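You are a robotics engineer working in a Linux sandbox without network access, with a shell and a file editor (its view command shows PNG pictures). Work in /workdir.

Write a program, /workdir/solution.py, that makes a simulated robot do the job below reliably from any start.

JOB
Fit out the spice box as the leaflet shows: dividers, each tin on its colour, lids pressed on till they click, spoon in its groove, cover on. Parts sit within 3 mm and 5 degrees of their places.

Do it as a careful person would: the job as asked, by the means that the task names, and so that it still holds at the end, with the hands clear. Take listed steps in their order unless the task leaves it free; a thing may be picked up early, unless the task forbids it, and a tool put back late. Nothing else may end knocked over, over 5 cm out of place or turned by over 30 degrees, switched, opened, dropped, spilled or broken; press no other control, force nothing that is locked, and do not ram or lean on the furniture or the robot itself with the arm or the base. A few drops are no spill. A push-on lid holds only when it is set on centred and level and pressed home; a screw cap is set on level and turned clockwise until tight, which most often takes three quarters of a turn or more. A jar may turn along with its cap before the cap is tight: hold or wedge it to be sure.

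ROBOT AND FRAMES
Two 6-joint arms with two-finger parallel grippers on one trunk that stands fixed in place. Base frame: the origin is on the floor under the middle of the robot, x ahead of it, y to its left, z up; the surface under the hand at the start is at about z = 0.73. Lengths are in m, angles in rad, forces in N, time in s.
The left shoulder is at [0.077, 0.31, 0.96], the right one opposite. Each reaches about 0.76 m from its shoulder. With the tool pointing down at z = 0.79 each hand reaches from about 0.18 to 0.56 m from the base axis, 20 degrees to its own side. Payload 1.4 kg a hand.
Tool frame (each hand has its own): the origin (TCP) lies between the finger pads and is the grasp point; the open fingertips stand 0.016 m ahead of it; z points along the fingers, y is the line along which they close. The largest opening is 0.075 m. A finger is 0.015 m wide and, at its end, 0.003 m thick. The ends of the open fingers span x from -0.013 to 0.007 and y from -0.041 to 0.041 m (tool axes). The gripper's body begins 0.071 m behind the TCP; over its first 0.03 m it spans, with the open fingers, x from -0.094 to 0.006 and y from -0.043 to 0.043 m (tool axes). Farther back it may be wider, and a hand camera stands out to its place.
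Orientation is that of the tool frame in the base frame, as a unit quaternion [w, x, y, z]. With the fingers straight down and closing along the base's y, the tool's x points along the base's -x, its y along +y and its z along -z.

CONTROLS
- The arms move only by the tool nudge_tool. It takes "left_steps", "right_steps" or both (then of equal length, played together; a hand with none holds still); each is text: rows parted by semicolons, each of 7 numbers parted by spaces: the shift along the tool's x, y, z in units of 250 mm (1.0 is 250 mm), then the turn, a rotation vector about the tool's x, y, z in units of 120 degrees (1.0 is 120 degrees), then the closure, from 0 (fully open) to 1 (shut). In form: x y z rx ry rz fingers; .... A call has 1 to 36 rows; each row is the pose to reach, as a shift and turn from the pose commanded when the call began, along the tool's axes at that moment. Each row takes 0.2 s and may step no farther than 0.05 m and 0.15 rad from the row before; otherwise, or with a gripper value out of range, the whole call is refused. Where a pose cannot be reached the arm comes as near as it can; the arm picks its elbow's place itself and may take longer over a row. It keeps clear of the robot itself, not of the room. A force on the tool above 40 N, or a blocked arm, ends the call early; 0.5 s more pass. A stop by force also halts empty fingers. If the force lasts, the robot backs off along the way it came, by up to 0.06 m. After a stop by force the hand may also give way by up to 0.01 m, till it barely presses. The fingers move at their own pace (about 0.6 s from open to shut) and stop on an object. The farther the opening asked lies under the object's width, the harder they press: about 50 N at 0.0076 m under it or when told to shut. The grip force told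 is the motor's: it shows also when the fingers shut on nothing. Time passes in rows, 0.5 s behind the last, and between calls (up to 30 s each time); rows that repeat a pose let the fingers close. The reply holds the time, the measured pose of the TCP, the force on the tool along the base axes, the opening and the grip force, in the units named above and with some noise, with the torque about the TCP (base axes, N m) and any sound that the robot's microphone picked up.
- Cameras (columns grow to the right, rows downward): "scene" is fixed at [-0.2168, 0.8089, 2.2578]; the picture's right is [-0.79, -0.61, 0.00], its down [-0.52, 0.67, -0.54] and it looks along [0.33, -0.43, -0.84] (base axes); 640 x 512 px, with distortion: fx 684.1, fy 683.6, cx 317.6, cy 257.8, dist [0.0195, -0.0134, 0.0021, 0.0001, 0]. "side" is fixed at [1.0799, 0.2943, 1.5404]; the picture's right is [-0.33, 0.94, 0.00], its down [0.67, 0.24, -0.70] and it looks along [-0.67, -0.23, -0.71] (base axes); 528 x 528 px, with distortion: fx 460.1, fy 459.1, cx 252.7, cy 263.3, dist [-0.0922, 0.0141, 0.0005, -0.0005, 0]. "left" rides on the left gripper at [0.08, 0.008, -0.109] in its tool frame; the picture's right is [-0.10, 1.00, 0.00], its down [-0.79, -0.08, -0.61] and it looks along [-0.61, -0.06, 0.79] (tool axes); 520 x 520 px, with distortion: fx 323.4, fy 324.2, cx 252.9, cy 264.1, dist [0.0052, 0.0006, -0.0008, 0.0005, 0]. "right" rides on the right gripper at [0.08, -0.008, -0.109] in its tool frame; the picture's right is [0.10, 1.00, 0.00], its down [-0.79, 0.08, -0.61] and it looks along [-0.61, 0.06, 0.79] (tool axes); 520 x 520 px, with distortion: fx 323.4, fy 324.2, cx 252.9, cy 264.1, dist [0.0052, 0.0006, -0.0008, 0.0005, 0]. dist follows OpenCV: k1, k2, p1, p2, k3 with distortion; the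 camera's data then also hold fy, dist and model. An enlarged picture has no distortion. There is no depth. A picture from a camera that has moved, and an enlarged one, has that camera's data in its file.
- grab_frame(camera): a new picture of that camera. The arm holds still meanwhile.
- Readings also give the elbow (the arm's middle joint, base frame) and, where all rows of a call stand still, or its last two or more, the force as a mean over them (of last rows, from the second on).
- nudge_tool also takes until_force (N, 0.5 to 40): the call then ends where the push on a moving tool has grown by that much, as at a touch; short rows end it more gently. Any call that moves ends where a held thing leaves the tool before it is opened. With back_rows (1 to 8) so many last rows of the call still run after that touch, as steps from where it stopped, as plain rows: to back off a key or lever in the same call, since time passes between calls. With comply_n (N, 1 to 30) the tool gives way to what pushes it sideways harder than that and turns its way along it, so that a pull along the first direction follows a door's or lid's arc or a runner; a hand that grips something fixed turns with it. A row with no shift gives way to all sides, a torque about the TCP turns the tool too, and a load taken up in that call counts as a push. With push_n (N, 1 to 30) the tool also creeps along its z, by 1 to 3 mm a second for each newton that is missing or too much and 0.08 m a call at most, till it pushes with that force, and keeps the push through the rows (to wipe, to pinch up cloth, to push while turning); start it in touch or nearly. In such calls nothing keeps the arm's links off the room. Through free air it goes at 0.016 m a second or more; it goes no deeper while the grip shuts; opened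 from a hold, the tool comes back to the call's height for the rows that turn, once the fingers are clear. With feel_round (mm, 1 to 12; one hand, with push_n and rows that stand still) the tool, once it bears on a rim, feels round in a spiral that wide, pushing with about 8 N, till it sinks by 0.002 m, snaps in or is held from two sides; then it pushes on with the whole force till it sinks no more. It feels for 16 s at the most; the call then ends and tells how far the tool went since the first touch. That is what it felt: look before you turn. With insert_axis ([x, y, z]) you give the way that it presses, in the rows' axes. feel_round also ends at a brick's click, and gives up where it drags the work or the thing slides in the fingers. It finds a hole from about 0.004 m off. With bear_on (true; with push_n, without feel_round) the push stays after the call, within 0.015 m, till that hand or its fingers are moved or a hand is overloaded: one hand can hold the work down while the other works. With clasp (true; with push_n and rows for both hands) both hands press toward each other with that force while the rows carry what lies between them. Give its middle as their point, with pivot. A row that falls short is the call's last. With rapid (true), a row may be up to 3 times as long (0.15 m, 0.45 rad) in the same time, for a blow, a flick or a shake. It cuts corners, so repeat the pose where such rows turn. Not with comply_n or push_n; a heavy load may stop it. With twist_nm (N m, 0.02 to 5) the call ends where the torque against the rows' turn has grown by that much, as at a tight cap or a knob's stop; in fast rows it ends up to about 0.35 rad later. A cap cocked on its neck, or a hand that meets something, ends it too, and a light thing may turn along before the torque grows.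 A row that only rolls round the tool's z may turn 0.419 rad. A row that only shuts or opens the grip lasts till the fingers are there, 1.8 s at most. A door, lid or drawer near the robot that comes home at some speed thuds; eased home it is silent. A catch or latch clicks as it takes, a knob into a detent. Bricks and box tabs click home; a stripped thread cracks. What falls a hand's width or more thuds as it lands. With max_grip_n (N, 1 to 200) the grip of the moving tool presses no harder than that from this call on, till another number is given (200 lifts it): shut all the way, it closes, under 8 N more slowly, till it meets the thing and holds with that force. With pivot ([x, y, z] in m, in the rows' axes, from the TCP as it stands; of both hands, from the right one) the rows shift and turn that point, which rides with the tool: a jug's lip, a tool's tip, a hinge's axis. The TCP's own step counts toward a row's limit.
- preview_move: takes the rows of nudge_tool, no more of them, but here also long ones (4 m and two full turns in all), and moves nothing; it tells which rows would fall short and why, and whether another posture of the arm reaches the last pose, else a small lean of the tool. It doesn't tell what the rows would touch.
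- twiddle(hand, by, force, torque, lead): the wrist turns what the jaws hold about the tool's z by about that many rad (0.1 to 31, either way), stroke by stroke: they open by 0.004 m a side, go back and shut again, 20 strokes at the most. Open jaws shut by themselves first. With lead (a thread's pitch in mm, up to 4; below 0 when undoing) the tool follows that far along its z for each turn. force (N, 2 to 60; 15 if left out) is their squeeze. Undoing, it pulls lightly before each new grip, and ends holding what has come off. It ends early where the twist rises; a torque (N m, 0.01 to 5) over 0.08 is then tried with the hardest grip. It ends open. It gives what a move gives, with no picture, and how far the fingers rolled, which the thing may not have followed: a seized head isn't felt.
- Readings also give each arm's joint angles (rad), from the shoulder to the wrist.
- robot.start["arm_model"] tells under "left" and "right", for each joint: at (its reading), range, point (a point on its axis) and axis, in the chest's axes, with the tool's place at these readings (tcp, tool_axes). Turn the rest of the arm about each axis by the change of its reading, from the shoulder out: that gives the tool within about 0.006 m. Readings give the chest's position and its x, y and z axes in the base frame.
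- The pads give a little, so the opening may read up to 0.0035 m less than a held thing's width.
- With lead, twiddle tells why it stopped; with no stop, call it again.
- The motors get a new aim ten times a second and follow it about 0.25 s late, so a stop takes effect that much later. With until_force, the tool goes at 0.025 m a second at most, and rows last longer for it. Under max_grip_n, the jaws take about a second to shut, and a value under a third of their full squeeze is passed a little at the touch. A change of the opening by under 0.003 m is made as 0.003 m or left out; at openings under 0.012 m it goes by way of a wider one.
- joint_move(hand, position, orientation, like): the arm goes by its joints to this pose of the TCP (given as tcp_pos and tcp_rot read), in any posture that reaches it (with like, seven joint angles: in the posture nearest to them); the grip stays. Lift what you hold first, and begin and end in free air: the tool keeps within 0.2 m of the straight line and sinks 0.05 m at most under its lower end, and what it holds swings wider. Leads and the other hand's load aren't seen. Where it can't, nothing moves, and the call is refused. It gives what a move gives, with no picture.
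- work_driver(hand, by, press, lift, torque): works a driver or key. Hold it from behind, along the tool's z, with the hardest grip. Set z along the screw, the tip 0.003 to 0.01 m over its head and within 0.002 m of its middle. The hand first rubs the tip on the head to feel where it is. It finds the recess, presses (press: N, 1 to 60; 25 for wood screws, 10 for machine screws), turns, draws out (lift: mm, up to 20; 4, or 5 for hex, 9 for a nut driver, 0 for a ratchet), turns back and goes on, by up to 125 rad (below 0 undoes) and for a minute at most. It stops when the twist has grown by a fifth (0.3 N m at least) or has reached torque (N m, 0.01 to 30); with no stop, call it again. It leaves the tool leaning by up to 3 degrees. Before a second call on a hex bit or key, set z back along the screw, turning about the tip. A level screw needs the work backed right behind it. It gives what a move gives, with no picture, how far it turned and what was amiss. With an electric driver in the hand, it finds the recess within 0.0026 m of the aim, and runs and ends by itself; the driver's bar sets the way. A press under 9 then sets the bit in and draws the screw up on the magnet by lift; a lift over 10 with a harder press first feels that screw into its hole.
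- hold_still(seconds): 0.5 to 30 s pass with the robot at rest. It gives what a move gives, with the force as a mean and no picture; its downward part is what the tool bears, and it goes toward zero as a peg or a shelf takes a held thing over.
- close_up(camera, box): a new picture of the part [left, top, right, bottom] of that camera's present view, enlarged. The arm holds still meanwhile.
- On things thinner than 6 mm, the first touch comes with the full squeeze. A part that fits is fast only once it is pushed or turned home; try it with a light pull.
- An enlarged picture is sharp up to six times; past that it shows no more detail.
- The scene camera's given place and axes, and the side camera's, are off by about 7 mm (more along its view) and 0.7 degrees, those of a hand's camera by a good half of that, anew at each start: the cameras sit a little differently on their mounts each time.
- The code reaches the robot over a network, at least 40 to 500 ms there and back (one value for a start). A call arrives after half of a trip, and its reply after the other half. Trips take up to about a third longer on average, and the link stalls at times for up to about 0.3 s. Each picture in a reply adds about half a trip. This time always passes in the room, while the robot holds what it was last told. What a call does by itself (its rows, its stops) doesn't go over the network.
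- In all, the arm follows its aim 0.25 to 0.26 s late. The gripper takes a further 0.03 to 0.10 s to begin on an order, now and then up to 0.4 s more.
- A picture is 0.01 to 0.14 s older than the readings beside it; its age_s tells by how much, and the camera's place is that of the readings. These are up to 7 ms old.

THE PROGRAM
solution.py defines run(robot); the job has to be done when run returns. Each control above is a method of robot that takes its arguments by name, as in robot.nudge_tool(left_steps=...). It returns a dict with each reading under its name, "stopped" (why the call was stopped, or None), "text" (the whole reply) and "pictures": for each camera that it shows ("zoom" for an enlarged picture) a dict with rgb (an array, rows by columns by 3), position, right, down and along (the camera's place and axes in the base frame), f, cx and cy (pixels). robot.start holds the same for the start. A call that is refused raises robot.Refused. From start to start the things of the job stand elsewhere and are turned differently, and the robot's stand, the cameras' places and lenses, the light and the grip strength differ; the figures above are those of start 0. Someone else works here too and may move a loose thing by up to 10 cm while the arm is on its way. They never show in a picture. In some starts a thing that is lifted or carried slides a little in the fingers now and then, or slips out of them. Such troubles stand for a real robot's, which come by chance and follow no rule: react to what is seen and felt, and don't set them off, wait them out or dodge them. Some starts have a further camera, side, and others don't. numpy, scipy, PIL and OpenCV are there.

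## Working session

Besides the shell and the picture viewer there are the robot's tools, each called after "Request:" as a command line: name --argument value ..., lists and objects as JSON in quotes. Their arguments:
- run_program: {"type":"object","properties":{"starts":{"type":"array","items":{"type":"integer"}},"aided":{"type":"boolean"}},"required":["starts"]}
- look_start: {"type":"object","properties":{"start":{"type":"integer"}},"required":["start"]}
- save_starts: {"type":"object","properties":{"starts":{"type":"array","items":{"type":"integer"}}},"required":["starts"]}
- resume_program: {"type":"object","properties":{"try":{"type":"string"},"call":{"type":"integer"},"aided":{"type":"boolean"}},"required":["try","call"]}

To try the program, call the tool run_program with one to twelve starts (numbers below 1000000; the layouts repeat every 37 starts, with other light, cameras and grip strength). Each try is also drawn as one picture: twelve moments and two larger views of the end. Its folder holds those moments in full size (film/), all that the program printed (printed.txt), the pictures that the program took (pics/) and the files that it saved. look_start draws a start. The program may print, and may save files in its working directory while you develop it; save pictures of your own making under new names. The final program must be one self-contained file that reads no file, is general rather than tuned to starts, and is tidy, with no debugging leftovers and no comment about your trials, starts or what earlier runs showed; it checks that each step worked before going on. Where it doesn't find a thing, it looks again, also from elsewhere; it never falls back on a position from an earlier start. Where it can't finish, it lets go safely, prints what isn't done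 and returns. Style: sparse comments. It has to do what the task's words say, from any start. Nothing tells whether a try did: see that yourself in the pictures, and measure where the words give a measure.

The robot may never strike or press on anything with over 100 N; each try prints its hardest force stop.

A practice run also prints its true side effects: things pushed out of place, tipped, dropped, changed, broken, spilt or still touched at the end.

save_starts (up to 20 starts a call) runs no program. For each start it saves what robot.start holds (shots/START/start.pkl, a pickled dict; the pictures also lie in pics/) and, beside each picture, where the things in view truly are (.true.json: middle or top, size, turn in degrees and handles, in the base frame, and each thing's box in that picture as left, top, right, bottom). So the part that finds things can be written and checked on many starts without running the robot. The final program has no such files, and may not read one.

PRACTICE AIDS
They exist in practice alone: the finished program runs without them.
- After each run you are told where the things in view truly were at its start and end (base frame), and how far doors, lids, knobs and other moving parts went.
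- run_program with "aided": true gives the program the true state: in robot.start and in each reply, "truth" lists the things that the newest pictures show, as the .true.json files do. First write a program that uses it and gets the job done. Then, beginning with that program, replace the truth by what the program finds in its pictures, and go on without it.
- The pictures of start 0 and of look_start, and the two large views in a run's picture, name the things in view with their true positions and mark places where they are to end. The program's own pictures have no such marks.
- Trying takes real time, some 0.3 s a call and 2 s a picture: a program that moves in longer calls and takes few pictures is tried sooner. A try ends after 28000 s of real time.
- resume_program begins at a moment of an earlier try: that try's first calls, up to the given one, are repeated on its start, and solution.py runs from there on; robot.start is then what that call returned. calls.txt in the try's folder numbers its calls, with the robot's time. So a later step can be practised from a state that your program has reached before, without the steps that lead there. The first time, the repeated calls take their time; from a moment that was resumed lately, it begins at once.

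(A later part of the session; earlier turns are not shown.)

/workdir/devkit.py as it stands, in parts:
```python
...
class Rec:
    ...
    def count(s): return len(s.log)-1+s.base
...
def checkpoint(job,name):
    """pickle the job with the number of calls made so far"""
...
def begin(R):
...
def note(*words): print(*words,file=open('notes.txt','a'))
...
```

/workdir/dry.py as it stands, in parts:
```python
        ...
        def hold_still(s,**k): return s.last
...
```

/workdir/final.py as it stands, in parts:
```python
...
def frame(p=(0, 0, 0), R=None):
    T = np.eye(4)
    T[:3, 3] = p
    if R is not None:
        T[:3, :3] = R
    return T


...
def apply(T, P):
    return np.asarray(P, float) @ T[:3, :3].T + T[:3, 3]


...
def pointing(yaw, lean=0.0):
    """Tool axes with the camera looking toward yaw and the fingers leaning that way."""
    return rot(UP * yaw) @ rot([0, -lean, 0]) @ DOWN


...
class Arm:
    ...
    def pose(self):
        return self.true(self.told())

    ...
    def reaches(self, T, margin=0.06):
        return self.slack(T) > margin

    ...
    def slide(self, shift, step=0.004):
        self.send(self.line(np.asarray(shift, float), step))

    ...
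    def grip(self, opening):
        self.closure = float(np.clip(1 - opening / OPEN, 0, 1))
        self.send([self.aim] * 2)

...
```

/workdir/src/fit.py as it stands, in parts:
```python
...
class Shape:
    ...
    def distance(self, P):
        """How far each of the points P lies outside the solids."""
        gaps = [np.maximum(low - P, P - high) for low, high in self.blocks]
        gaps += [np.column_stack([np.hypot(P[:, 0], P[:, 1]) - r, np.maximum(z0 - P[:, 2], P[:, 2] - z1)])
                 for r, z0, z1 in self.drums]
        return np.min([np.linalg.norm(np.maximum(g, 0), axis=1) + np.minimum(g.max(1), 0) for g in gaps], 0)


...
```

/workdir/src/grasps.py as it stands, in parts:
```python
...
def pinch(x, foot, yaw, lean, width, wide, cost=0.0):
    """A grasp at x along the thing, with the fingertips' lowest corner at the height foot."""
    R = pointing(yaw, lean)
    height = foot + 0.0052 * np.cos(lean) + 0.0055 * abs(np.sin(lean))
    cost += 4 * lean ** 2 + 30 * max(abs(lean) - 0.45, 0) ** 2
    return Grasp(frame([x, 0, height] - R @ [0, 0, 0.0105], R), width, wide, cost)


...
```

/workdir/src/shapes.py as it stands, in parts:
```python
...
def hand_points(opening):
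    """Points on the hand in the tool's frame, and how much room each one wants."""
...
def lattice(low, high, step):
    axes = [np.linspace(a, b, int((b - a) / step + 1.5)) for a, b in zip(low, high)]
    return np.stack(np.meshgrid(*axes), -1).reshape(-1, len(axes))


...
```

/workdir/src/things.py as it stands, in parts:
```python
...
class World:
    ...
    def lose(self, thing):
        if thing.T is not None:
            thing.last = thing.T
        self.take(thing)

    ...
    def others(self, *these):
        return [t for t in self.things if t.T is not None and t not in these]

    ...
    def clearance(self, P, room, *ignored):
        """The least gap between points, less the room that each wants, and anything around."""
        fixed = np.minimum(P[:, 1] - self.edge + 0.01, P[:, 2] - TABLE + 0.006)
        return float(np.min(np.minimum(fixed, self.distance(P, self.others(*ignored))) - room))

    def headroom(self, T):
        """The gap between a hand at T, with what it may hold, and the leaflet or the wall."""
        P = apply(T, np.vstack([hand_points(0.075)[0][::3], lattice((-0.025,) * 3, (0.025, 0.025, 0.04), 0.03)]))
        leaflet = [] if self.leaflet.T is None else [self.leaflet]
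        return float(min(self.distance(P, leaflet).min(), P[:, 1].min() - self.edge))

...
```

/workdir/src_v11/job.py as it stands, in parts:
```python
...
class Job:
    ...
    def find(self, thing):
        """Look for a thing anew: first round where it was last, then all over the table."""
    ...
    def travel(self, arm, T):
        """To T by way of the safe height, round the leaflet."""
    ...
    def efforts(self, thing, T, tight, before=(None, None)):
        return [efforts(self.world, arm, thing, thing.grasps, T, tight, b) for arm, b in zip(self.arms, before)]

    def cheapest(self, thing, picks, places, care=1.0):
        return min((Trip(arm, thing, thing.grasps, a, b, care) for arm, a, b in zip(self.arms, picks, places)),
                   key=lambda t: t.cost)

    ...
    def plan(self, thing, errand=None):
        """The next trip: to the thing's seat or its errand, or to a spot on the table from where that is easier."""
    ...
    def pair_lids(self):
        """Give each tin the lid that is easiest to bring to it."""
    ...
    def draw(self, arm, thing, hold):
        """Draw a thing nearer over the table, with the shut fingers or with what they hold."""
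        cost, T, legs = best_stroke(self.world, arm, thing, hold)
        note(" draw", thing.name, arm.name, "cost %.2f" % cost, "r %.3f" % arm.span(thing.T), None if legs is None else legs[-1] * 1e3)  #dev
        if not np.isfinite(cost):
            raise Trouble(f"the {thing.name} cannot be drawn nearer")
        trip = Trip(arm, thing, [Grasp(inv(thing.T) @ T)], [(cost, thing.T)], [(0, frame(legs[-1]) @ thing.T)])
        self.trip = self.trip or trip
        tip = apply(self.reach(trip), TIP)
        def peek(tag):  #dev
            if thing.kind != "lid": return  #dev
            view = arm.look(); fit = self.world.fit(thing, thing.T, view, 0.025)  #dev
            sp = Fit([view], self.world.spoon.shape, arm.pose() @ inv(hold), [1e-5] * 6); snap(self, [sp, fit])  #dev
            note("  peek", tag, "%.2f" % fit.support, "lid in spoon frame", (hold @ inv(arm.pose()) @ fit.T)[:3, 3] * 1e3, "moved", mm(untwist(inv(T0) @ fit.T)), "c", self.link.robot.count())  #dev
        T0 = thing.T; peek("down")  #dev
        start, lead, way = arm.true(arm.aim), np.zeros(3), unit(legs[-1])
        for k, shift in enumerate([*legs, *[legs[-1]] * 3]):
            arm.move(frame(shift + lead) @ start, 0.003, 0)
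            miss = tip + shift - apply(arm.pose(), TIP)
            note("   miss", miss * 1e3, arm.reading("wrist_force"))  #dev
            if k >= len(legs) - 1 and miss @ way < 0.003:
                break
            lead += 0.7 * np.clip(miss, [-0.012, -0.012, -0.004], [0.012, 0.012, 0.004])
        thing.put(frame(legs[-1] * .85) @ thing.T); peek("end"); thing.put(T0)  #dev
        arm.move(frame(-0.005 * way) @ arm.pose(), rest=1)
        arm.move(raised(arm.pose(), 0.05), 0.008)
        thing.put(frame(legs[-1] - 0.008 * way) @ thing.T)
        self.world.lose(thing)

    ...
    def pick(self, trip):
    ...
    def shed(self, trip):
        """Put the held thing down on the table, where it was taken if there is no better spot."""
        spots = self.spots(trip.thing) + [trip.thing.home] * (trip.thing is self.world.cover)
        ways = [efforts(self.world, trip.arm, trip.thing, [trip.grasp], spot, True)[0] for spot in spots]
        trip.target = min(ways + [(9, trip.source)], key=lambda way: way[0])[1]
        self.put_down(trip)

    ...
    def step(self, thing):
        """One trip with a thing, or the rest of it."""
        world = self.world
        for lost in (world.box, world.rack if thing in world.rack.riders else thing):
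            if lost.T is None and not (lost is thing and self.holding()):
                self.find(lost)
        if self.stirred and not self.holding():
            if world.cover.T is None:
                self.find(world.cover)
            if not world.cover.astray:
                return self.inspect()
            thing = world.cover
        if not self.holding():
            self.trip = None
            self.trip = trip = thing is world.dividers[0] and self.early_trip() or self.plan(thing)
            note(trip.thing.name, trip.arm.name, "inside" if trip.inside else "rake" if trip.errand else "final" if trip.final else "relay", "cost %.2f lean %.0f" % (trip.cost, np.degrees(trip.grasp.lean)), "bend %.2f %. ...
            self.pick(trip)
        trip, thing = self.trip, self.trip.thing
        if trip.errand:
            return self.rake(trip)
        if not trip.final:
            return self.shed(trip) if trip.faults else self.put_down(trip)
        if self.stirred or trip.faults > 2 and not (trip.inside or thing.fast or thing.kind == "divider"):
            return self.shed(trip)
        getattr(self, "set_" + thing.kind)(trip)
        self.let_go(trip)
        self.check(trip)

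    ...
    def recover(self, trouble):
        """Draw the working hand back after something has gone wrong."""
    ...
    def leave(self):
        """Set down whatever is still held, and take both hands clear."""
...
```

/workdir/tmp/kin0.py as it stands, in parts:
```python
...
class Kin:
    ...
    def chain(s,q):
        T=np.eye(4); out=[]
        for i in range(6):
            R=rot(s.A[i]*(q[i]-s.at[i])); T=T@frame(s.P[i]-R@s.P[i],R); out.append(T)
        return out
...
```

Request:
resume_program --try "069_start179" --call 464

```text
start 179: the program ran to its end; ended at 1599 s after 388 calls; force stops 0; side effects: none; picture: runs/071_start179/film.png
truly, at the start (base frame, m): spice box middle [0.419, 0.202, 0.749], turned -177.0 degrees; long divider middle [0.274, 0.39, 0.749], turned -80.0 degrees; short divider middle [0.24, 0.385, 0.749], turned -80.0 degrees; short divider middle [0.207, 0.379, 0.749], turned -80.0 degrees; cardamom tin middle [0.424, -0.318, 0.751], turned 91.0 degrees; ginger tin middle [0.295, 0.041, 0.751], turned 112.0 degrees; cinnamon tin middle [0.367, -0.251, 0.751], turned -98.0 degrees; cloves tin middle [0.624, -0.221, 0.751], turned 178.0 degrees; pepper tin middle [0.274, -0.041, 0.751], turned -50.0 degrees; fennel tin middle [0.211, -0.144, 0.751], turned 164.0 degrees; steel spice spoon middle [0.266, 0.167, 0.733], turned -85.0 degrees; spice box cover middle [0.425, 0.443, 0.768], turned 84.0 degrees; tin lid middle [0.52, -0.221, 0.742], turned -69.0 degrees; tin lid middle [0.403, -0.016, 0.742], turned -132.0 degrees; tin lid middle [0.29, -0.136, 0.742], turned -120.0 degrees; tin lid middle [0.484, 0.018, 0.742], turned -101.0 degrees
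truly, at the end (base frame, m): spice box middle [0.419, 0.202, 0.749], turned -177.0 degrees; long divider middle [0.42, 0.184, 0.753], turned -177.0 degrees; short divider middle [0.39, 0.183, 0.753], turned 93.0 degrees; short divider middle [0.45, 0.186, 0.753], turned -87.0 degrees; cardamom tin middle [0.483, 0.159, 0.761], turned 138.0 degrees; ginger tin middle [0.421, 0.155, 0.761], turned 100.0 degrees; cinnamon tin middle [0.362, 0.151, 0.761], turned -65.0 degrees; cloves tin middle [0.477, 0.218, 0.761], turned 2.0 degrees; pepper tin middle [0.417, 0.214, 0.761], turned -50.0 degrees; fennel tin middle [0.357, 0.211, 0.761], turned 123.0 degrees; steel spice spoon middle [0.416, 0.263, 0.763], turned -178.0 degrees; spice box cover middle [0.42, 0.203, 0.798], turned 3.0 degrees; tin lid middle [0.357, 0.211, 0.787], turned -52.0 degrees; tin lid middle [0.417, 0.214, 0.787], turned -161.0 degrees; tin lid middle [0.421, 0.155, 0.787], turned -133.0 degrees; tin lid middle [0.477, 0.218, 0.787], turned -83.0 degrees
restored, off by 0.0005
l13@503 l9@565 l10@621 l11@655 l12@697 l14@749 s15@827 c16@850 left: []
```

```bash
cd /workdir && grep -c . runs/071_start179/notes.txt; grep -n "TROUBLE\|find" runs/071_start179/notes.txt; grep -n "TROUBLE\|find\|cost" runs/070_start187/notes.txt | head; cat src/arm.py | sed -n 1,290p
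```

```text
228
24:TROUBLE the fingers do not get to the lid of the red tin c 510
32:TROUBLE the right hand has lost its hold c 521
42: find lid of the red tin 0 2 0.87 0.86 False c 527
163:TROUBLE the left hand has lost its hold c 764
175: find spoon 0 2 0.91 0.87 False c 772
1:black tin right final cost 1.01 lean 25 bend 2.48 0.99 t 654.8 call 362
3:TROUBLE the black tin is not where it was c 365
14: find black tin 0 2 0.53 0.44 False c 370
15:black tin right relay cost 2.24 lean 35 bend 2.09 1.67 t 677.7 call 370
21:black tin left final cost 0.01 lean 0 bend 1.67 1.52 t 709.6 call 380
35:purple tin left final cost 0.78 lean 25 bend 1.18 2.10 t 763.9 call 413
47:lid of the red tin right final cost 0.81 lean 20 bend 1.60 0.89 t 813.1 call 440
65:lid of the purple tin left final cost 0.08 lean 0 bend 1.23 1.61 t 885.0 call 478
83:lid of the green tin left final cost 0.14 lean 5 bend 0.94 1.40 t 952.3 call 519
100:lid of the blue tin right final cost 0.38 lean 5 bend 1.35 1.02 t 1012.4 call 552
from kin import *  #dev
from shapes import *  #dev

OPEN = 0.075
ROW = np.array([0.25] * 3 + [np.radians(120)] * 3)
MASSES = np.array([0, 1.4, 0.98, 0.46, 0.35, 0.7])
# Errors of an arm: six joint zeros, the give of four joints under load, and the place and tilt of its foot.
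ERROR_MEAN = np.r_[np.radians([0, 0.26, -0.77, 0.3, 0, 0, 0.05, 0.13, 0.54, 1]), 0.002, -0.001, -0.0027, 0, -0.0145]
ERROR_SPREAD = np.r_[np.radians([0.5, 0.25, 0.3, 2.5, 2, 2.5, 0.02, 0.07, 0.1, 0.2]), 0.012, 0.004, 0.002, 0.004, 0.006]
# How far each joint may rest from its aim, held by friction.
PLAY = np.radians([0.15, 0.25, 0.3, 0.48, 0.5, 0.53])

# The plate that carries the arms, as the motors keep clear of it and as the cameras see it.
PLATE = np.array([[-0.3, -0.46, 0.79], [0.15, 0.46, 0.86]])
PLATE_POINTS = lattice(PLATE[0], PLATE[1] + [0.018, 0, 0], 0.02)
# How far each joint gives under a torque, per N m.
GIVE = np.radians([0.15, 0.22, 0.32, 6.0, 6.4, 5.7])


class Trouble(Exception):
    pass


class Missing(Trouble):
    def __init__(self, thing):
        super().__init__(f"the {thing.name} is not where it was")
        self.thing = thing


def raised(T, height):
    return frame(UP * height) @ T


class Link:
    """The robot, with its latest readings."""

    def __init__(self, robot):
        self.robot, self.last, self.sounds, self.unsure = robot, robot.start, "", set()

    def call(self, control, **arguments):
        try:
            reply = getattr(self.robot, control)(**arguments)
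        except self.robot.Refused as refusal:
            raise Trouble(f"{control} was refused: {refusal}")
        if "left_tcp_pos" in reply:
            self.last = reply
        self.sounds += str(reply.get("heard") or "")
        return reply


class Arm:
    """One arm. Poses are true poses of the TCP unless they are called told."""

    def __init__(self, link, name):
        self.link, self.name = link, name
        self.chain = Chain(link.last, name)
        self.mount = MOUNT[name]
        self.errors = ERROR_MEAN.copy()
        self.aim = self.told()
        self.lens, self.skew, self.holding = None, np.eye(4), 0
        self.closure = float(np.clip(1 - self.reading("opening") / OPEN, 0, 1))

    def reading(self, what):
        return self.link.last[f"{self.name}_{what}"]

    def told(self):
        return frame(self.reading("tcp_pos"), from_quat(self.reading("tcp_rot")))

    def sensitivity(self, told):
        """The tool's shift and turn, in base axes, for each of the arm's errors."""
        q = self.chain.joints(told)
        P, A, T = self.chain.axes(q)
        centres = np.array([P[0], (P[1] + P[2]) / 2, (P[2] + P[3]) / 2, (P[3] + P[4]) / 2, P[5],
                            apply(T, [-0.03, 0, -0.11])])
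        torque = [A[i] @ np.cross(MASSES[i:] @ (centres[i:] - P[i]), -9.81 * UP) for i in range(1, 5)]
        J = np.vstack([np.cross(A, T[:3, 3] - P).T, A.T])
        tilt = np.vstack([np.cross(np.eye(3)[:2], T[:3, 3] - P[0]).T, np.eye(3)[:, :2]])
        return q, np.hstack([J, J[:, 1:5] * torque, np.eye(6)[:, :3], tilt]), np.array(torque)

    def mounting(self):
        foot = frame(self.chain.point[0])
        return foot @ twist(np.r_[self.errors[10:], 0]) @ inv(foot)

    def true(self, told):
        q, _, torque = self.sensitivity(told)
        bent = q + self.errors[:6] + np.r_[0, self.errors[6:10] * torque, 0]
        return self.skew @ self.mounting() @ self.chain.fk(bent) @ inv(self.chain.fk(q)) @ told

    def order(self, T):
        told = T
        for _ in range(3):
            told = told @ inv(self.true(told)) @ T
        return told

    def pose(self):
        return self.true(self.told())

    def posture(self, T):
        return self.chain.joints(inv(self.mounting()) @ T)

    def slack(self, T):
        q = self.posture(T)
        return min(self.chain.slack(q - self.errors[:6]), self.chain.slack(q) + 0.05)

    def span(self, T):
        """How far T is from the shoulder, seen from above."""
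        return float(np.linalg.norm(T[:2, 3] - self.chain.base))

    def reaches(self, T, margin=0.06):
        return self.slack(T) > margin

    def berth(self, T, P):
        """The gap that the motors reckon between these points of the hand, on its way down, and the robot itself."""
        if T[0, 3] > 0.39:
            return 0.05
        P = apply(self.chain.fk(self.posture(T) - self.errors[:6]), P)
        shoulder = np.maximum(np.linalg.norm(P[:, :2] - self.chain.base, axis=1) - 0.045, PLATE[1, 2] - P[:, 2])
        plate = np.maximum((P - PLATE[1]).max(1), (PLATE[0] - P)[:, 1])
        return float(np.minimum(plate, shoulder).min())

    def blinded(self, T):
        """How far the plate stands in the camera's way to the fingers' place at T, from a little over it."""
        eye, (front, _, top) = apply(raised(T, 0.05), self.mount[:3, 3]), PLATE_POINTS.max(0)
        return max(front + 0.015 - np.interp(top, [T[2, 3], eye[2]], [T[0, 3], eye[0]]), 0)

    def within_reach(self, T):
        """T, drawn in toward the shoulder or pushed out as far as it takes to reach it."""
        out = np.r_[unit(T[:2, 3] - self.chain.base), 0]
        for shift in np.r_[0, np.outer(np.arange(0.005, 0.2, 0.005), [-1, 1]).ravel()]:
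            if self.reaches(frame(out * shift) @ T):
                return frame(out * shift) @ T
        return None

    def nearest(self, T):
        T = self.within_reach(T)
        if T is None:
            raise Trouble(f"a pose is out of the {self.name} arm's reach")
        return T

    def route(self, A, B, step=0.035):
        """Poses from A to B that turn about the vertical as far as they can, so that a load stays upright."""
        w, _, _, z = to_quat(B[:3, :3] @ A[:3, :3].T)
        turn = wrap(2 * np.arctan2(z, w))
        for turn in (turn, turn - 2 * np.pi * np.sign(turn)):
            rest = rotvec(A[:3, :3].T @ rot(-UP * turn) @ B[:3, :3])
            n = int(max(np.linalg.norm(B[:3, 3] - A[:3, 3]) / step, (abs(turn) + np.linalg.norm(rest)) / 0.13)) + 1
            path = [frame(A[:3, 3] + (B[:3, 3] - A[:3, 3]) * s, rot(UP * turn * s) @ A[:3, :3] @ rot(rest * s))
                    for s in np.arange(1, n) / n]
            path = [T if self.reaches(T, 0.02) else self.within_reach(T) for T in path]
            if all(T is not None for T in path):
                return path + [B]
        raise Trouble(f"the {self.name} arm finds no way")

    def send(self, aims):
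        """Play told poses as rows."""
        rows = [self.aim]
        for T in aims:
            d = untwist(inv(rows[-1]) @ T)
            n = int(max(np.linalg.norm(d[:3]) / 0.045, np.linalg.norm(d[3:]) / 0.145)) + 1
            rows += [rows[-1] @ twist(d * k / n) for k in range(1, n + 1)]
        for first in range(1, len(rows), 36):
            part = rows[first:first + 36]
            text = "; ".join(" ".join(f"{v:.5f}" for v in [*untwist(inv(self.aim) @ T) / ROW, self.closure])
                             for T in part)
            reply = self.link.call("nudge_tool", **{f"{self.name}_steps": text})
            self.aim, short = part[-1], reply["stopped"] or "out of reach" in reply["text"]
            if short:
                __import__("devkit").note("SHORT", reply["text"].split("\n")[0][:200])  #dev
                self.aim = self.told()
                self.link.unsure |= {"left", "right"} if reply["stopped"] else {self.name}
            if self.reading("opening") < self.holding:
                raise Trouble(f"the {self.name} hand has lost its hold")
            if reply["stopped"]:
                raise Trouble(reply["stopped"])
            if short:
                return

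    def follow(self, path):
        self.send([self.order(T) for T in path])

    def move(self, T, step=0.035, rest=2):
        self.follow(self.route(self.true(self.aim), T, step) + [T] * rest)

    def sync(self):
        """In free air, give the aim anew where a stop or a push has left it unknown."""
        astray = np.abs(self.chain.joints(self.aim) - np.array(self.reading("joint angles"))[JOINTS]) / PLAY
        if self.name in self.link.unsure or astray.max() > 5:
            __import__("devkit").note("  sync", self.name, self.name in self.link.unsure, astray)  #dev
            with contextlib.suppress(Trouble):
                self.link.call("joint_move", hand=self.name, position=self.aim[:3, 3].tolist(),
                               orientation=to_quat(self.aim[:3, :3]), like=self.reading("joint angles"))
                self.link.unsure.discard(self.name)

    def shaken(self, aims, sizes):
        """Told poses with every joint swung to and fro by so many times its play."""
        swing = PLAY * [1, 0.6, -0.6, 1, 1, 1]
        return [self.chain.fk(self.chain.joints(T) + swing * size * (-1) ** (k // 2))
                for k, (T, size) in enumerate(zip(aims, sizes))]

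    def wrist_turns(self, point, shift, yaw=0.0):
        """Turns of the three wrist joints that shift a point of the tool sideways and turn it about the vertical."""
        J = self.chain.jacobian(self.chain.joints(self.aim))
        J[:3] += np.cross(J[3:].T, self.aim[:3, :3] @ point).T
        return np.r_[0, 0, 0, np.linalg.solve(J[[0, 1, 5], 3:], np.r_[shift[:2], yaw])]

    def wiggle(self, aims, point, axes, sizes):
        """Go through told poses while the wrist sways a point along two level axes and about the vertical."""
        k = np.arange(1, len(aims) + 1)
        turns = np.array([self.wrist_turns(point, axes[:3, 0]), self.wrist_turns(point, axes[:3, 1]),
                          self.wrist_turns(point, 0 * UP, 1)])
        waves = np.sin(2 * np.pi * np.outer(k, [1 / 4.3, 1 / 8, 1 / 5.5])) * sizes @ turns
        fade = np.minimum((len(aims) - k) / 6, 1)
        self.send([self.chain.fk(self.chain.joints(T) + w * f) for T, w, f in zip(aims, waves, fade)])

    def line(self, shift, step):
        n = int(np.linalg.norm(shift) / step) + 1
        return [frame(shift * k / n) @ self.aim for k in range(1, n + 1)]

    def slide(self, shift, step=0.004):
        self.send(self.line(np.asarray(shift, float), step))

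    def lag(self, T):
        """T, moved out by as much as the hand trails inward on its way down."""
        return frame(0.0016 * np.r_[unit(T[:2, 3] - self.chain.base), 0]) @ T

    def descend(self, T, height):
        """Come down on T from this height, with the joints freed of their friction and their lag made up for."""
        top = self.nearest(raised(T, height))
        path = [self.order(P) for P in self.route(self.true(self.aim), top, 0.015)]
        path += self.shaken([path[-1]] * 9, np.linspace(2.5, 0, 9))
        self.send(path + [self.order(self.lag(P)) for P in self.route(top, T, 0.005)])

    def trim(self, T, point=(0, 0, 0), level=0.0007, upright=np.inf, tries=6):
        """Bring a point of the tool to where T has it: sideways by the light wrist joints, in height by the shoulder."""
        last = np.zeros(6)
        for attempt in range(tries + 1):
            now = self.pose()
            miss = np.r_[apply(T, point) - apply(now, point), rotvec(T[:3, :3] @ now[:3, :3].T)[2]]
            high = abs(miss[2]) > upright
            if attempt == tries or (np.hypot(*miss[:2]) < level and abs(miss[3]) < 6 * level and not high):
                return miss
            q, aim = np.array(self.reading("joint angles"))[JOINTS], self.chain.joints(self.aim)
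            J = self.chain.jacobian(q)
            J[:3] += np.cross(J[3:].T, now[:3, :3] @ point).T
            rows, joints = ([0, 1, 2, 3], [1, 3, 4, 5]) if high else ([0, 1, 3], [3, 4, 5])
            turn = np.zeros(6)
            turn[joints] = np.clip(np.linalg.solve(J[[0, 1, 2, 5]][np.ix_(rows, joints)], miss[rows]), -0.03, 0.03)
            way = np.sign(turn) * (np.abs(turn) > 0.001)
            ahead = np.where(way == last, np.clip(way * (aim - q), 0.8 * PLAY, 2 * PLAY), 0.8 * PLAY)
            goal, last = np.where(way != 0, q + turn + way * ahead, aim), np.where(way != 0, way, last)
            self.send([self.chain.fk(aim + (goal - aim) * s) for s in (0.6, 1)])

    def pressing(self, aim, point, force):
        """The aim that makes a point of the tool, at rest under this aim, press straight down with this force."""
        q = self.chain.joints(aim)
        J = self.chain.jacobian(q)
        return self.chain.fk(q - GIVE * force * (J[2] + np.cross(J[3:].T, aim[:3, :3] @ point)[:, 2]))

    def grip(self, opening):
        self.closure = float(np.clip(1 - opening / OPEN, 0, 1))
        self.send([self.aim] * 2)

    def look(self, box=None):
        if box is None:
            view = self.lens = View(self.link.call("grab_frame", camera=self.name)["pictures"][self.name])
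        else:
            view = View(self.link.call("close_up", camera=self.name, box=box)["pictures"]["zoom"])
        view.arm, view.opening = self, self.reading("opening")
        self.place(view)
        return view

    def zoom(self, P):
        """An enlarged picture of the points P."""
        uv = self.lens.pixels(apply(inv(self.pose() @ self.mount), P))
        half = np.clip(np.ptp(uv, axis=0).max() / 2 + 4, 44, 250)
        centre = np.clip((uv.min(0) + uv.max(0)) / 2, half, self.lens.w - half)
        return self.look([int(v) for v in (*(centre - half), *(centre + half))])

    def place(self, view):
        """Give a view its true pose and mark what the gripper and the plate hide."""
        view.tool = self.true(view.told @ inv(MOUNT[self.name]))
        view.T = view.tool @ self.mount
        view.blocked[:] = 0
        for part in gripper_parts(view.opening):
            view.block(apply(view.tool, part), 0.02)
        view.block(apply(self.skew @ self.mounting(), PLATE_POINTS), 0.02)
```

```bash
cd /workdir && cat src/plan0.py src/hunt.py | head -230; cat tmp/l2.py
```

```text
from arm import *  #dev

SURVEY = {"left": [(0.3, 0.1, 0.2), (0.3, 0.1, -0.15), (-0.4, -0.3, -0.15), (-0.4, -0.3, 0.3), (-0.9, -0.8, 0.1)],
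          "right": [(0.2, -0.25, 0.3), (0.2, -0.1, -0.15), (0.8, 0.5, -0.15), (0.8, 0.3, 0.3), (0.8, 0.8, 0.25)]}
PARK = {"left": (0.27, 0.43, 1.0), "right": (0.29, -0.31, 1.0)}
# Places for the camera that watches the box, each with its cost.
WATCH = {"left": {(0.29, 0.47, 1.05): 0, (0.21, 0.3, 1.05): 0.04},
         "right": {(0.28, -0.28, 1.05): 0, (0.49, -0.26, 1.01): 0.04, (0.2, -0.22, 0.95): 0.2, (0.2, -0.13, 0.95): 0.22,
                   (0.54, -0.24, 0.95): 0.24}}
SEARCH = [(0.33, 0.42), (0.52, 0.42), (0.3, 0.15), (0.5, 0.15), (0.3, -0.08), (0.55, -0.08), (0.3, -0.3), (0.58, -0.3)]


def survey_pose(arm, bearing, yaw, lean):
    r = 0.29 + 0.2 * lean
    return frame(np.r_[arm.chain.base + r * np.array([np.cos(bearing), np.sin(bearing)]), 0.97], pointing(yaw, lean))


def park_pose(arm):
    return frame(PARK[arm.name], pointing(0, 0.1))


def watch_pose(arm, eye, point):
    way = point - eye
    R = pointing(np.arctan2(way[1], way[0]), np.arctan2(np.hypot(*way[:2]), -way[2]) - 0.32)
    return frame(eye - R @ arm.mount[:3, 3], R)


def gazing(arm, point, R, distance, row=130):
    """The tool's pose with these axes from which its camera has the point in the given row."""
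    ray = R @ arm.mount[:3, :3] @ unit([0, (row - 264) / 324, 1])
    return frame(point - distance * ray - R @ arm.mount[:3, 3], R)


def calibration_poses(arm, centre, count):
    """Poses that see the box and together tell the most about the arm's errors."""
    rng = np.random.default_rng(0)
    bearing = np.arctan2(*(centre[:2] - arm.chain.base)[::-1])
    poses = []
    for yaw, lean, side, distance in rng.uniform([-1.7, -0.25, -0.5, 0.25], [1.7, 0.55, 0.5, 0.36], (1500, 4)):
        T = gazing(arm, centre, pointing(bearing + yaw, lean) @ rot([side, 0, 0]), distance)
        steep = (T @ arm.mount)[2, 3] - centre[2] > 0.72 * distance
        if steep and T[2, 3] > TABLE + 0.14 and 0.27 < T[0, 3] < centre[0] + 0.02 and arm.reaches(T, 0.12):
            poses.append(T)
    rows = [arm.sensitivity(T)[1] * ERROR_SPREAD / np.repeat([0.0007, 0.002], 3)[:, None] for T in poses[:120]]
    info, chosen = np.eye(len(ERROR_SPREAD)), []
    for _ in range(count):
        best = int(np.argmax([np.linalg.slogdet(info + J.T @ J)[1] for J in rows]))
        J = rows.pop(best)
        info += J.T @ J
        chosen.append(poses.pop(best))
    return sorted(chosen, key=lambda T: arm.chain.joints(T)[5])
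from find import *  #dev


def level(material, points, z, weight, normal=UP):
    return material, np.insert(points, 2, z, 1), np.tile(normal, (len(points), 1)), weight


def band(material, r, heights, weight):
    a = np.linspace(0, 2 * np.pi, 10, endpoint=False)
    out = np.tile(np.column_stack([np.cos(a), np.sin(a), 0 * a]), (len(heights), 1))
    return material, r * out + np.outer(np.repeat(heights, len(a)), UP), out, weight


class Skin:
    """A thing's look from any side, as groups of points with their material, normals and weight.

    Its heart is a point that shows one of its first two materials from most sides; it may lie tipped by up to `tumble`.
    """

    def __init__(self, heart, tumble, *groups):
        self.heart, self.tumble, self.groups = np.array(heart), tumble, groups
        self.materials = {group[0] for group in groups if not group[0].startswith("not ")}

    def posed(self, T):
        groups = [(material, apply(T, P), N @ T[:3, :3].T, weight) for material, P, N, weight in self.groups]
        return Skin(apply(T, self.heart), self.tumble, *groups)


def tin_skin(colour):
    filling = FILLINGS[colour]
    return Skin((0, 0, 0.021), 2.0, band(colour, 0.0237, (0.011, 0.019, 0.028), 0.4),
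                level("shaded " + filling, disc(0.016, 0.008), 0.037, 0.2), level("mirror", disc(0.016, 0.008), 0, 0.15, -UP),
                band("not " + colour, 0.023, (0.002, 0.038), 0.15), band("not " + colour, 0.034, (0.019,), 0.1),
                level("not shaded " + filling, disc(0.024, 0.008, 0.022), 0.041, 0.1))


def divider_skin(half):
    top, along = 0.0258, patch(0.004 - half, half - 0.004, 0, 0, half / 7)

    def sides(material, xs, zs, weight):
        P = np.array(list(itertools.product(xs, (0.0024, -0.0024), zs)))
        return material, P, np.sign(P * [0, 1, 0]), weight
    return Skin((0, 0, top), 1.7, *(level("edge", along + [0, y], top, 0.17) for y in (0.0024, -0.0024)),
                level("wood", along, top, 0.15), sides("wood", along[:, 0], (0.008, 0.018), 0.15),
                sides("edge", along[:, 0], (0,), 0.1), sides("not edge", along[:, 0], (0.007, 0.019), 0.06),
                *(sides("edge", (x,), (0.005, 0.013, 0.021), 0.05) for x in (half, -half)),
                *(level("edge", np.array([[x, 0]]), top, 0.05) for x in (half, -half)))


LID_SKIN = Skin((0, 0, 0.008), 1.2, level("steel", disc(0.021, 0.007, 0.013), 0.008, 0.45),
                level("knob", disc(0.003, 0.003), 0.023, 0.15), band("knob", 0.006, (0.018,), 0.15),
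                level("not steel", disc(0.034, 0.0085, 0.03), 0.004, 0.25))
HOLLOW_SKIN = Skin((0, 0, 0), 0.3, level("dull steel", disc(0.02, 0.006), 0, 0.5, -UP),
                   level("dull steel", disc(0.0225, 0.004, 0.019), 0, 0.25, -UP),
                   level("not dull steel", disc(0.032, 0.006, 0.028), 0, 0.25, -UP)).posed(OVERTURNED)
SPOON_SKIN = Skin((0.038, 0, 0.005), 0.8, level("steel", patch(-0.05, 0.02, 0, 0, 0.007), 0.003, 0.35),
                  level("steel", disc(0.007, 0.007) + [0.038, 0], 0.005, 0.3),
                  level("not steel", bars(0.032, (-0.01, 0.01), 0.016) - [0.018, 0], 0.003, 0.25),
                  level("not steel", np.array([[-0.06, 0], [0.06, 0], [0.038, 0.016], [0.038, -0.016]]), 0.004, 0.1))
COVER_SKIN = Skin((0, 0, 0.068), 0.5, level("brass", disc(0.006, 0.006), 0.072, 0.35), band("brass", 0.009, (0.066,), 0.25),
                  level("brown", disc(0.03, 0.008, 0.02), 0.05, 0.4))


def edginess(view):
    logs = np.log(cv2.GaussianBlur(view.img, (0, 0), 0.7) + 10)
    slope = np.linalg.norm(np.gradient(logs, axis=(0, 1)), axis=(0, 3))
    ridge = np.maximum(slope - 0.6 * cv2.blur(slope, (7, 7)), 0)
    return cv2.GaussianBlur(ridge ** 2 / (ridge ** 2 + 0.025 ** 2), (0, 0), 0.7)


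class Hunt:
    """The search for a thing that may lie anyhow, by the colours that its skin would show in the views.

    What lies in the hull of one of the sets of points `known` tells nothing.
    """

    def __init__(self, skin, views, known):
        self.skin, self.rng, self.maps = skin, np.random.default_rng(0), []
        for view in views:
            maps = {m: edginess(view) if m == "edge" else likeness(view, m, slice(None)).reshape(view.h, view.w)
                    for m in skin.materials}
            maps.update({"not " + m: 1 - like for m, like in maps.items()})
            maps["any"] = cv2.blur(np.maximum(*(maps[group[0]] * group[3] for group in skin.groups[:2])), (7, 7))
            view = copy.copy(view)
            view.blocked = view.blocked.copy()
            for P in known:
                view.block(P, 0.004)
            self.maps.append((view, maps))

    def look(self, material, P, N=None):
        """For each row of points: how like the material they are where they show, and how much of them shows."""
        like = seen = 0
        for view, maps in self.maps:
            uv = view.project(P)
            u, v = (np.clip(uv[..., k] + 0.5, 0, view.w - 1).astype(int) for k in (0, 1))
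            shows = view.clear(uv) * (1 if N is None else np.clip(np.sum(N * unit(view.T[:3, 3] - P), -1) - 0.2, 0, 1))
            like, seen = like + np.mean(shows * maps[material][v, u], -1), seen + np.mean(shows, -1)
        return (like + 0.012) / (seen + 0.03), seen

    def scores(self, hearts, R):
        total, possible = 0.0, True
        for material, P, N, weight in self.skin.groups:
            P = hearts[:, None] + (P - self.skin.heart) @ R.transpose(0, 2, 1)
            total = total + weight * np.log(self.look(material, P, N @ R.transpose(0, 2, 1))[0] + 0.03)
            if material in self.skin.materials:
                possible &= P[..., 2].min(1) > TABLE - 0.008
        return np.exp(total - 0.06 * np.linalg.norm(R[:, :2, 2], axis=1)) * possible

    def turns(self, spread):
        return Rotation.from_rotvec(self.rng.normal(size=spread.shape) * spread).as_matrix()

    def seek(self, places, count=6):
        """The likeliest poses with the heart near one of these places, each with its score."""
        like, seen = self.look("any", places[:, None])
        places = places[np.argsort(-like * np.minimum(seen, 2))[:300]]
        found = []
        for tipped in self.skin.tumble * np.array([0.05, 0.2, 0.4, 0.8]):
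            hearts = np.repeat(places, 40, 0) + self.rng.uniform(-0.003, 0.003, (40 * len(places), 3))
            R = self.turns(np.tile([0.7 * tipped, 0.7 * tipped, 0], (len(hearts), 1)))
            R = R @ self.turns(np.tile([0, 0, 9.0], (len(hearts), 1)))
            best = np.argsort(-self.scores(hearts, R) * (R[:, 2, 2] > np.cos(self.skin.tumble)))[:15]
            found.append((hearts[best], R[best]))
        return self.refine(*(np.concatenate(c) for c in zip(*found)), 0.2, count)

    def refine(self, hearts, R, turn, count):
        """The best distinct poses that random steps lead to from these."""
        for size in 0.8 ** np.arange(9):
            spread = np.tile(np.outer(np.linspace(0, size, 50), np.ones(3)), (len(R), 1))
            tried = np.repeat(hearts, 50, 0) + self.rng.normal(size=spread.shape) * 0.005 * spread
            turned = np.repeat(R, 50, 0) @ self.turns(turn * spread)
            scores = self.scores(tried, turned).reshape(-1, 50)
            best = scores.argmax(1) + 50 * np.arange(len(R))
            hearts, R, scores = tried[best], turned[best], scores.max(1)
        chosen = []
        for k in np.argsort(-scores):
            if all(np.linalg.norm(hearts[k] - hearts[j]) > 0.012 or R[k, :, 2] @ R[j, :, 2] < 0.95 for j in chosen):
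                chosen.append(k)
        return [(scores[k], frame(hearts[k] - R[k] @ self.skin.heart, R[k])) for k in chosen[:count]]


class PlankHunt(Hunt):
    """The search for a divider, which has the table's colour and shows by its long edges."""

    def scores(self, hearts, R):
        total = 0.0
        for material, P, N, weight in self.skin.groups:
            P = hearts[:, None] + (P - self.skin.heart) @ R.transpose(0, 2, 1)
            like, seen = self.look(material, P, N @ R.transpose(0, 2, 1))
            total = total + weight * seen * (like - (0.45 if material == "edge" else 0.8))
            total = total - 10 * np.maximum(TABLE - 0.003 - P[..., 2].min(1), 0)
        return 0.3 + 2 * total - 0.1 * np.abs(R[:, 2, 1])

    def along_edges(self, half, centre, count=8):
        """The likeliest poses near this point that have a top edge on a straight edge in one of the views."""
        found = [(np.zeros((0, 3)), np.zeros((0, 3, 3)))]
        for view, _ in self.maps:
            lines = cv2.createLineSegmentDetector(scale=1, quant=1).detect(cv2.cvtColor(view.rgb, cv2.COLOR_RGB2GRAY))[0]
            lines = np.reshape([] if lines is None else lines, (-1, 2, 2))
            for z in TABLE + np.arange(0.005, 0.07, 0.003):
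                a, b = view.on_plane(lines[view.clear(lines.mean(1))], z).transpose(1, 0, 2)
                middle, length = (a + b) / 2, np.linalg.norm(b - a, axis=1, keepdims=True)
                ok = (length[:, 0] > 0.025) & (np.linalg.norm((middle - centre)[:, :2], axis=1) < 0.17)
                for side, roll, slide in itertools.product((1, -1), (0, 0.7, np.pi / 2), (-1, -0.5, 0, 0.5, 1)):
                    x = side * (b - a)[ok] / length[ok]
                    R = np.stack([x, np.cross(UP, x), 0 * x + UP], 2) @ rot([roll, 0, 0])
                    found.append((middle[ok] + x * slide * (half - length[ok] / 2) - 0.0024 * R[:, :, 1], R))
        hearts, R = (np.concatenate(c) for c in zip(*found))
        best = np.argsort(-self.scores(hearts, R))[:120]
        return self.refine(hearts[best], R[best], np.array([0.15, 0.04, 0.02]), count) if len(best) else []
from tmp.h3 import *
ims=[]
for n,(d,c,W,th,V,centre,tr) in enumerate(cases(sys.argv[1],'lid')):
    if len(sys.argv)>2 and c not in map(int,sys.argv[2:]): continue
    W.tried=[]; sure=W.hunt(th,V,centre); b=sorted(W.tried,key=lambda x:-x[1])
    print(d[4:],c,'sure %.2f'%sure,*['%.2f(%.2f) %s t%.0f a%.0f %s;'%(x[1],x[0],np.rint((x[3][:3,3]-UP*TABLE)*1e3).astype(int),np.degrees(np.arccos(x[3][2,2])),np.degrees(np.arctan2(x[3][1,2],x[3][0,2])),' '.join('%.2f/%d'%(f.support,f.count) for f in x[4])) for x in b[:2]],flush=True)
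    if b[0][1]>.25 and b[0][3][2,2]<0:
      for v,f in zip(V,b[0][4]):
        if not f.count: continue
        u,w=v.project(f.T[None,:3,3])[0].astype(int); im=cv2.resize(cv2.copyMakeBorder(v.rgb,60,60,60,60,0)[w+20:w+100,u+20:u+100][:,:,::-1],(320,320),interpolation=cv2.INTER_CUBIC)
        for p,g in zip(v.project(apply(f.T,f.traces[0].P)),f.good): cv2.circle(im,tuple(np.rint((p-[u-40,w-40]+.5)*4).astype(int)),1,(0,255,0) if g else (255,0,255),-1)
        ims.append(im)
ims=ims[:15]; ims+=[0*ims[0]]*(-len(ims)%5)
cv2.imwrite('tmp/a.png',np.vstack([np.hstack(ims[k:k+5]) for k in range(0,len(ims),5)]))
```

```bash
cd /workdir && cat > tmp/x_lid.py <<'EOF'
import sys; sys.path.insert(0,'/workdir')
from devkit import *
from job import *
@harness
def run(R):
    J=begin(R); W=J.world
    J.pair_lids()
    for lid in sorted(W.lids,key=lambda l: 9 if l.T is None else np.linalg.norm(l.T[:2,3]-[.42,-.15]))[:2]:
      try:
        allg=lid.grasps; lid.grasps=[pinch(0,.0112,0,l,.0143,.032) for l in (-.5,-.35,-.2)]
        for g in lid.grasps: g.cost=-3*g.lean
        picks=J.efforts(lid,lid.T,False); trip=J.trip=J.cheapest(lid,picks,picks); lid.grasps=allg
        if not np.isfinite(trip.cost): print('no pick'); continue
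        J.pick(trip); arm=trip.arm
        xy=lattice((0.3,-0.3),(0.62,0.4),0.01)
        gap=W.distance(np.column_stack([xy,np.full(len(xy),TABLE+.004)]),W.others(lid))
        best=None
        for p in xy[np.argsort(-np.minimum(gap,.06)+.02*np.linalg.norm(xy-[.45,0],axis=1))][:400]:
            b=np.arctan2(*(p-arm.chain.base)[::-1])
            for lean in (1.7,1.55):
                T=frame(np.r_[p,TABLE+.11],pointing(b,lean))
                if arm.reaches(T,.08) and W.headroom(T)>.02 and W.clearance(apply(T,hand_points(.03)[0]),.01)>0: best=T; break
            if best is not None: break
        if best is None: print('no pose'); J.shed(trip); continue
        J.travel(arm,best); trip.thing.put(arm.pose()@trip.held); note('DROP tilt',np.degrees(np.arccos(lid.T[2,2])),lid.T[:3,3]*1e3,'c',R.count())
        arm.holding=0; arm.grip(.05); R.hold_still(seconds=1.5); W.lose(lid); arm.slide(UP*.06,.01)
        J.find(lid); print('found tilt %.0f'%np.degrees(np.arccos(lid.T[2,2])),end=' ')
        checkpoint(J,'F')
      except Trouble as t: print('T',t); note('TROUBLE',t,'c',R.count()); J.recover(t); continue
      for k in range(5):
        try:
            if lid.T is None: J.find(lid); print('refound %.0f'%np.degrees(np.arccos(lid.T[2,2])),end=' ')
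            if lid.T[2,2]>.9: break
            trip=J.plan(lid); note('PLAN final',trip.final,'cost %.2f'%trip.cost,'lean %.0f'%np.degrees(trip.grasp.lean))
            if trip.final: print('no righting',end=' '); break
            J.step(lid); W.lose(lid)
        except Trouble as t: print('T',t,end=' '); note('TROUBLE',t,'c',R.count()); J.recover(t)
      print()
    J.leave()
EOF
cp tmp/x_lid.py solution.py
```

```text
(no output)
```

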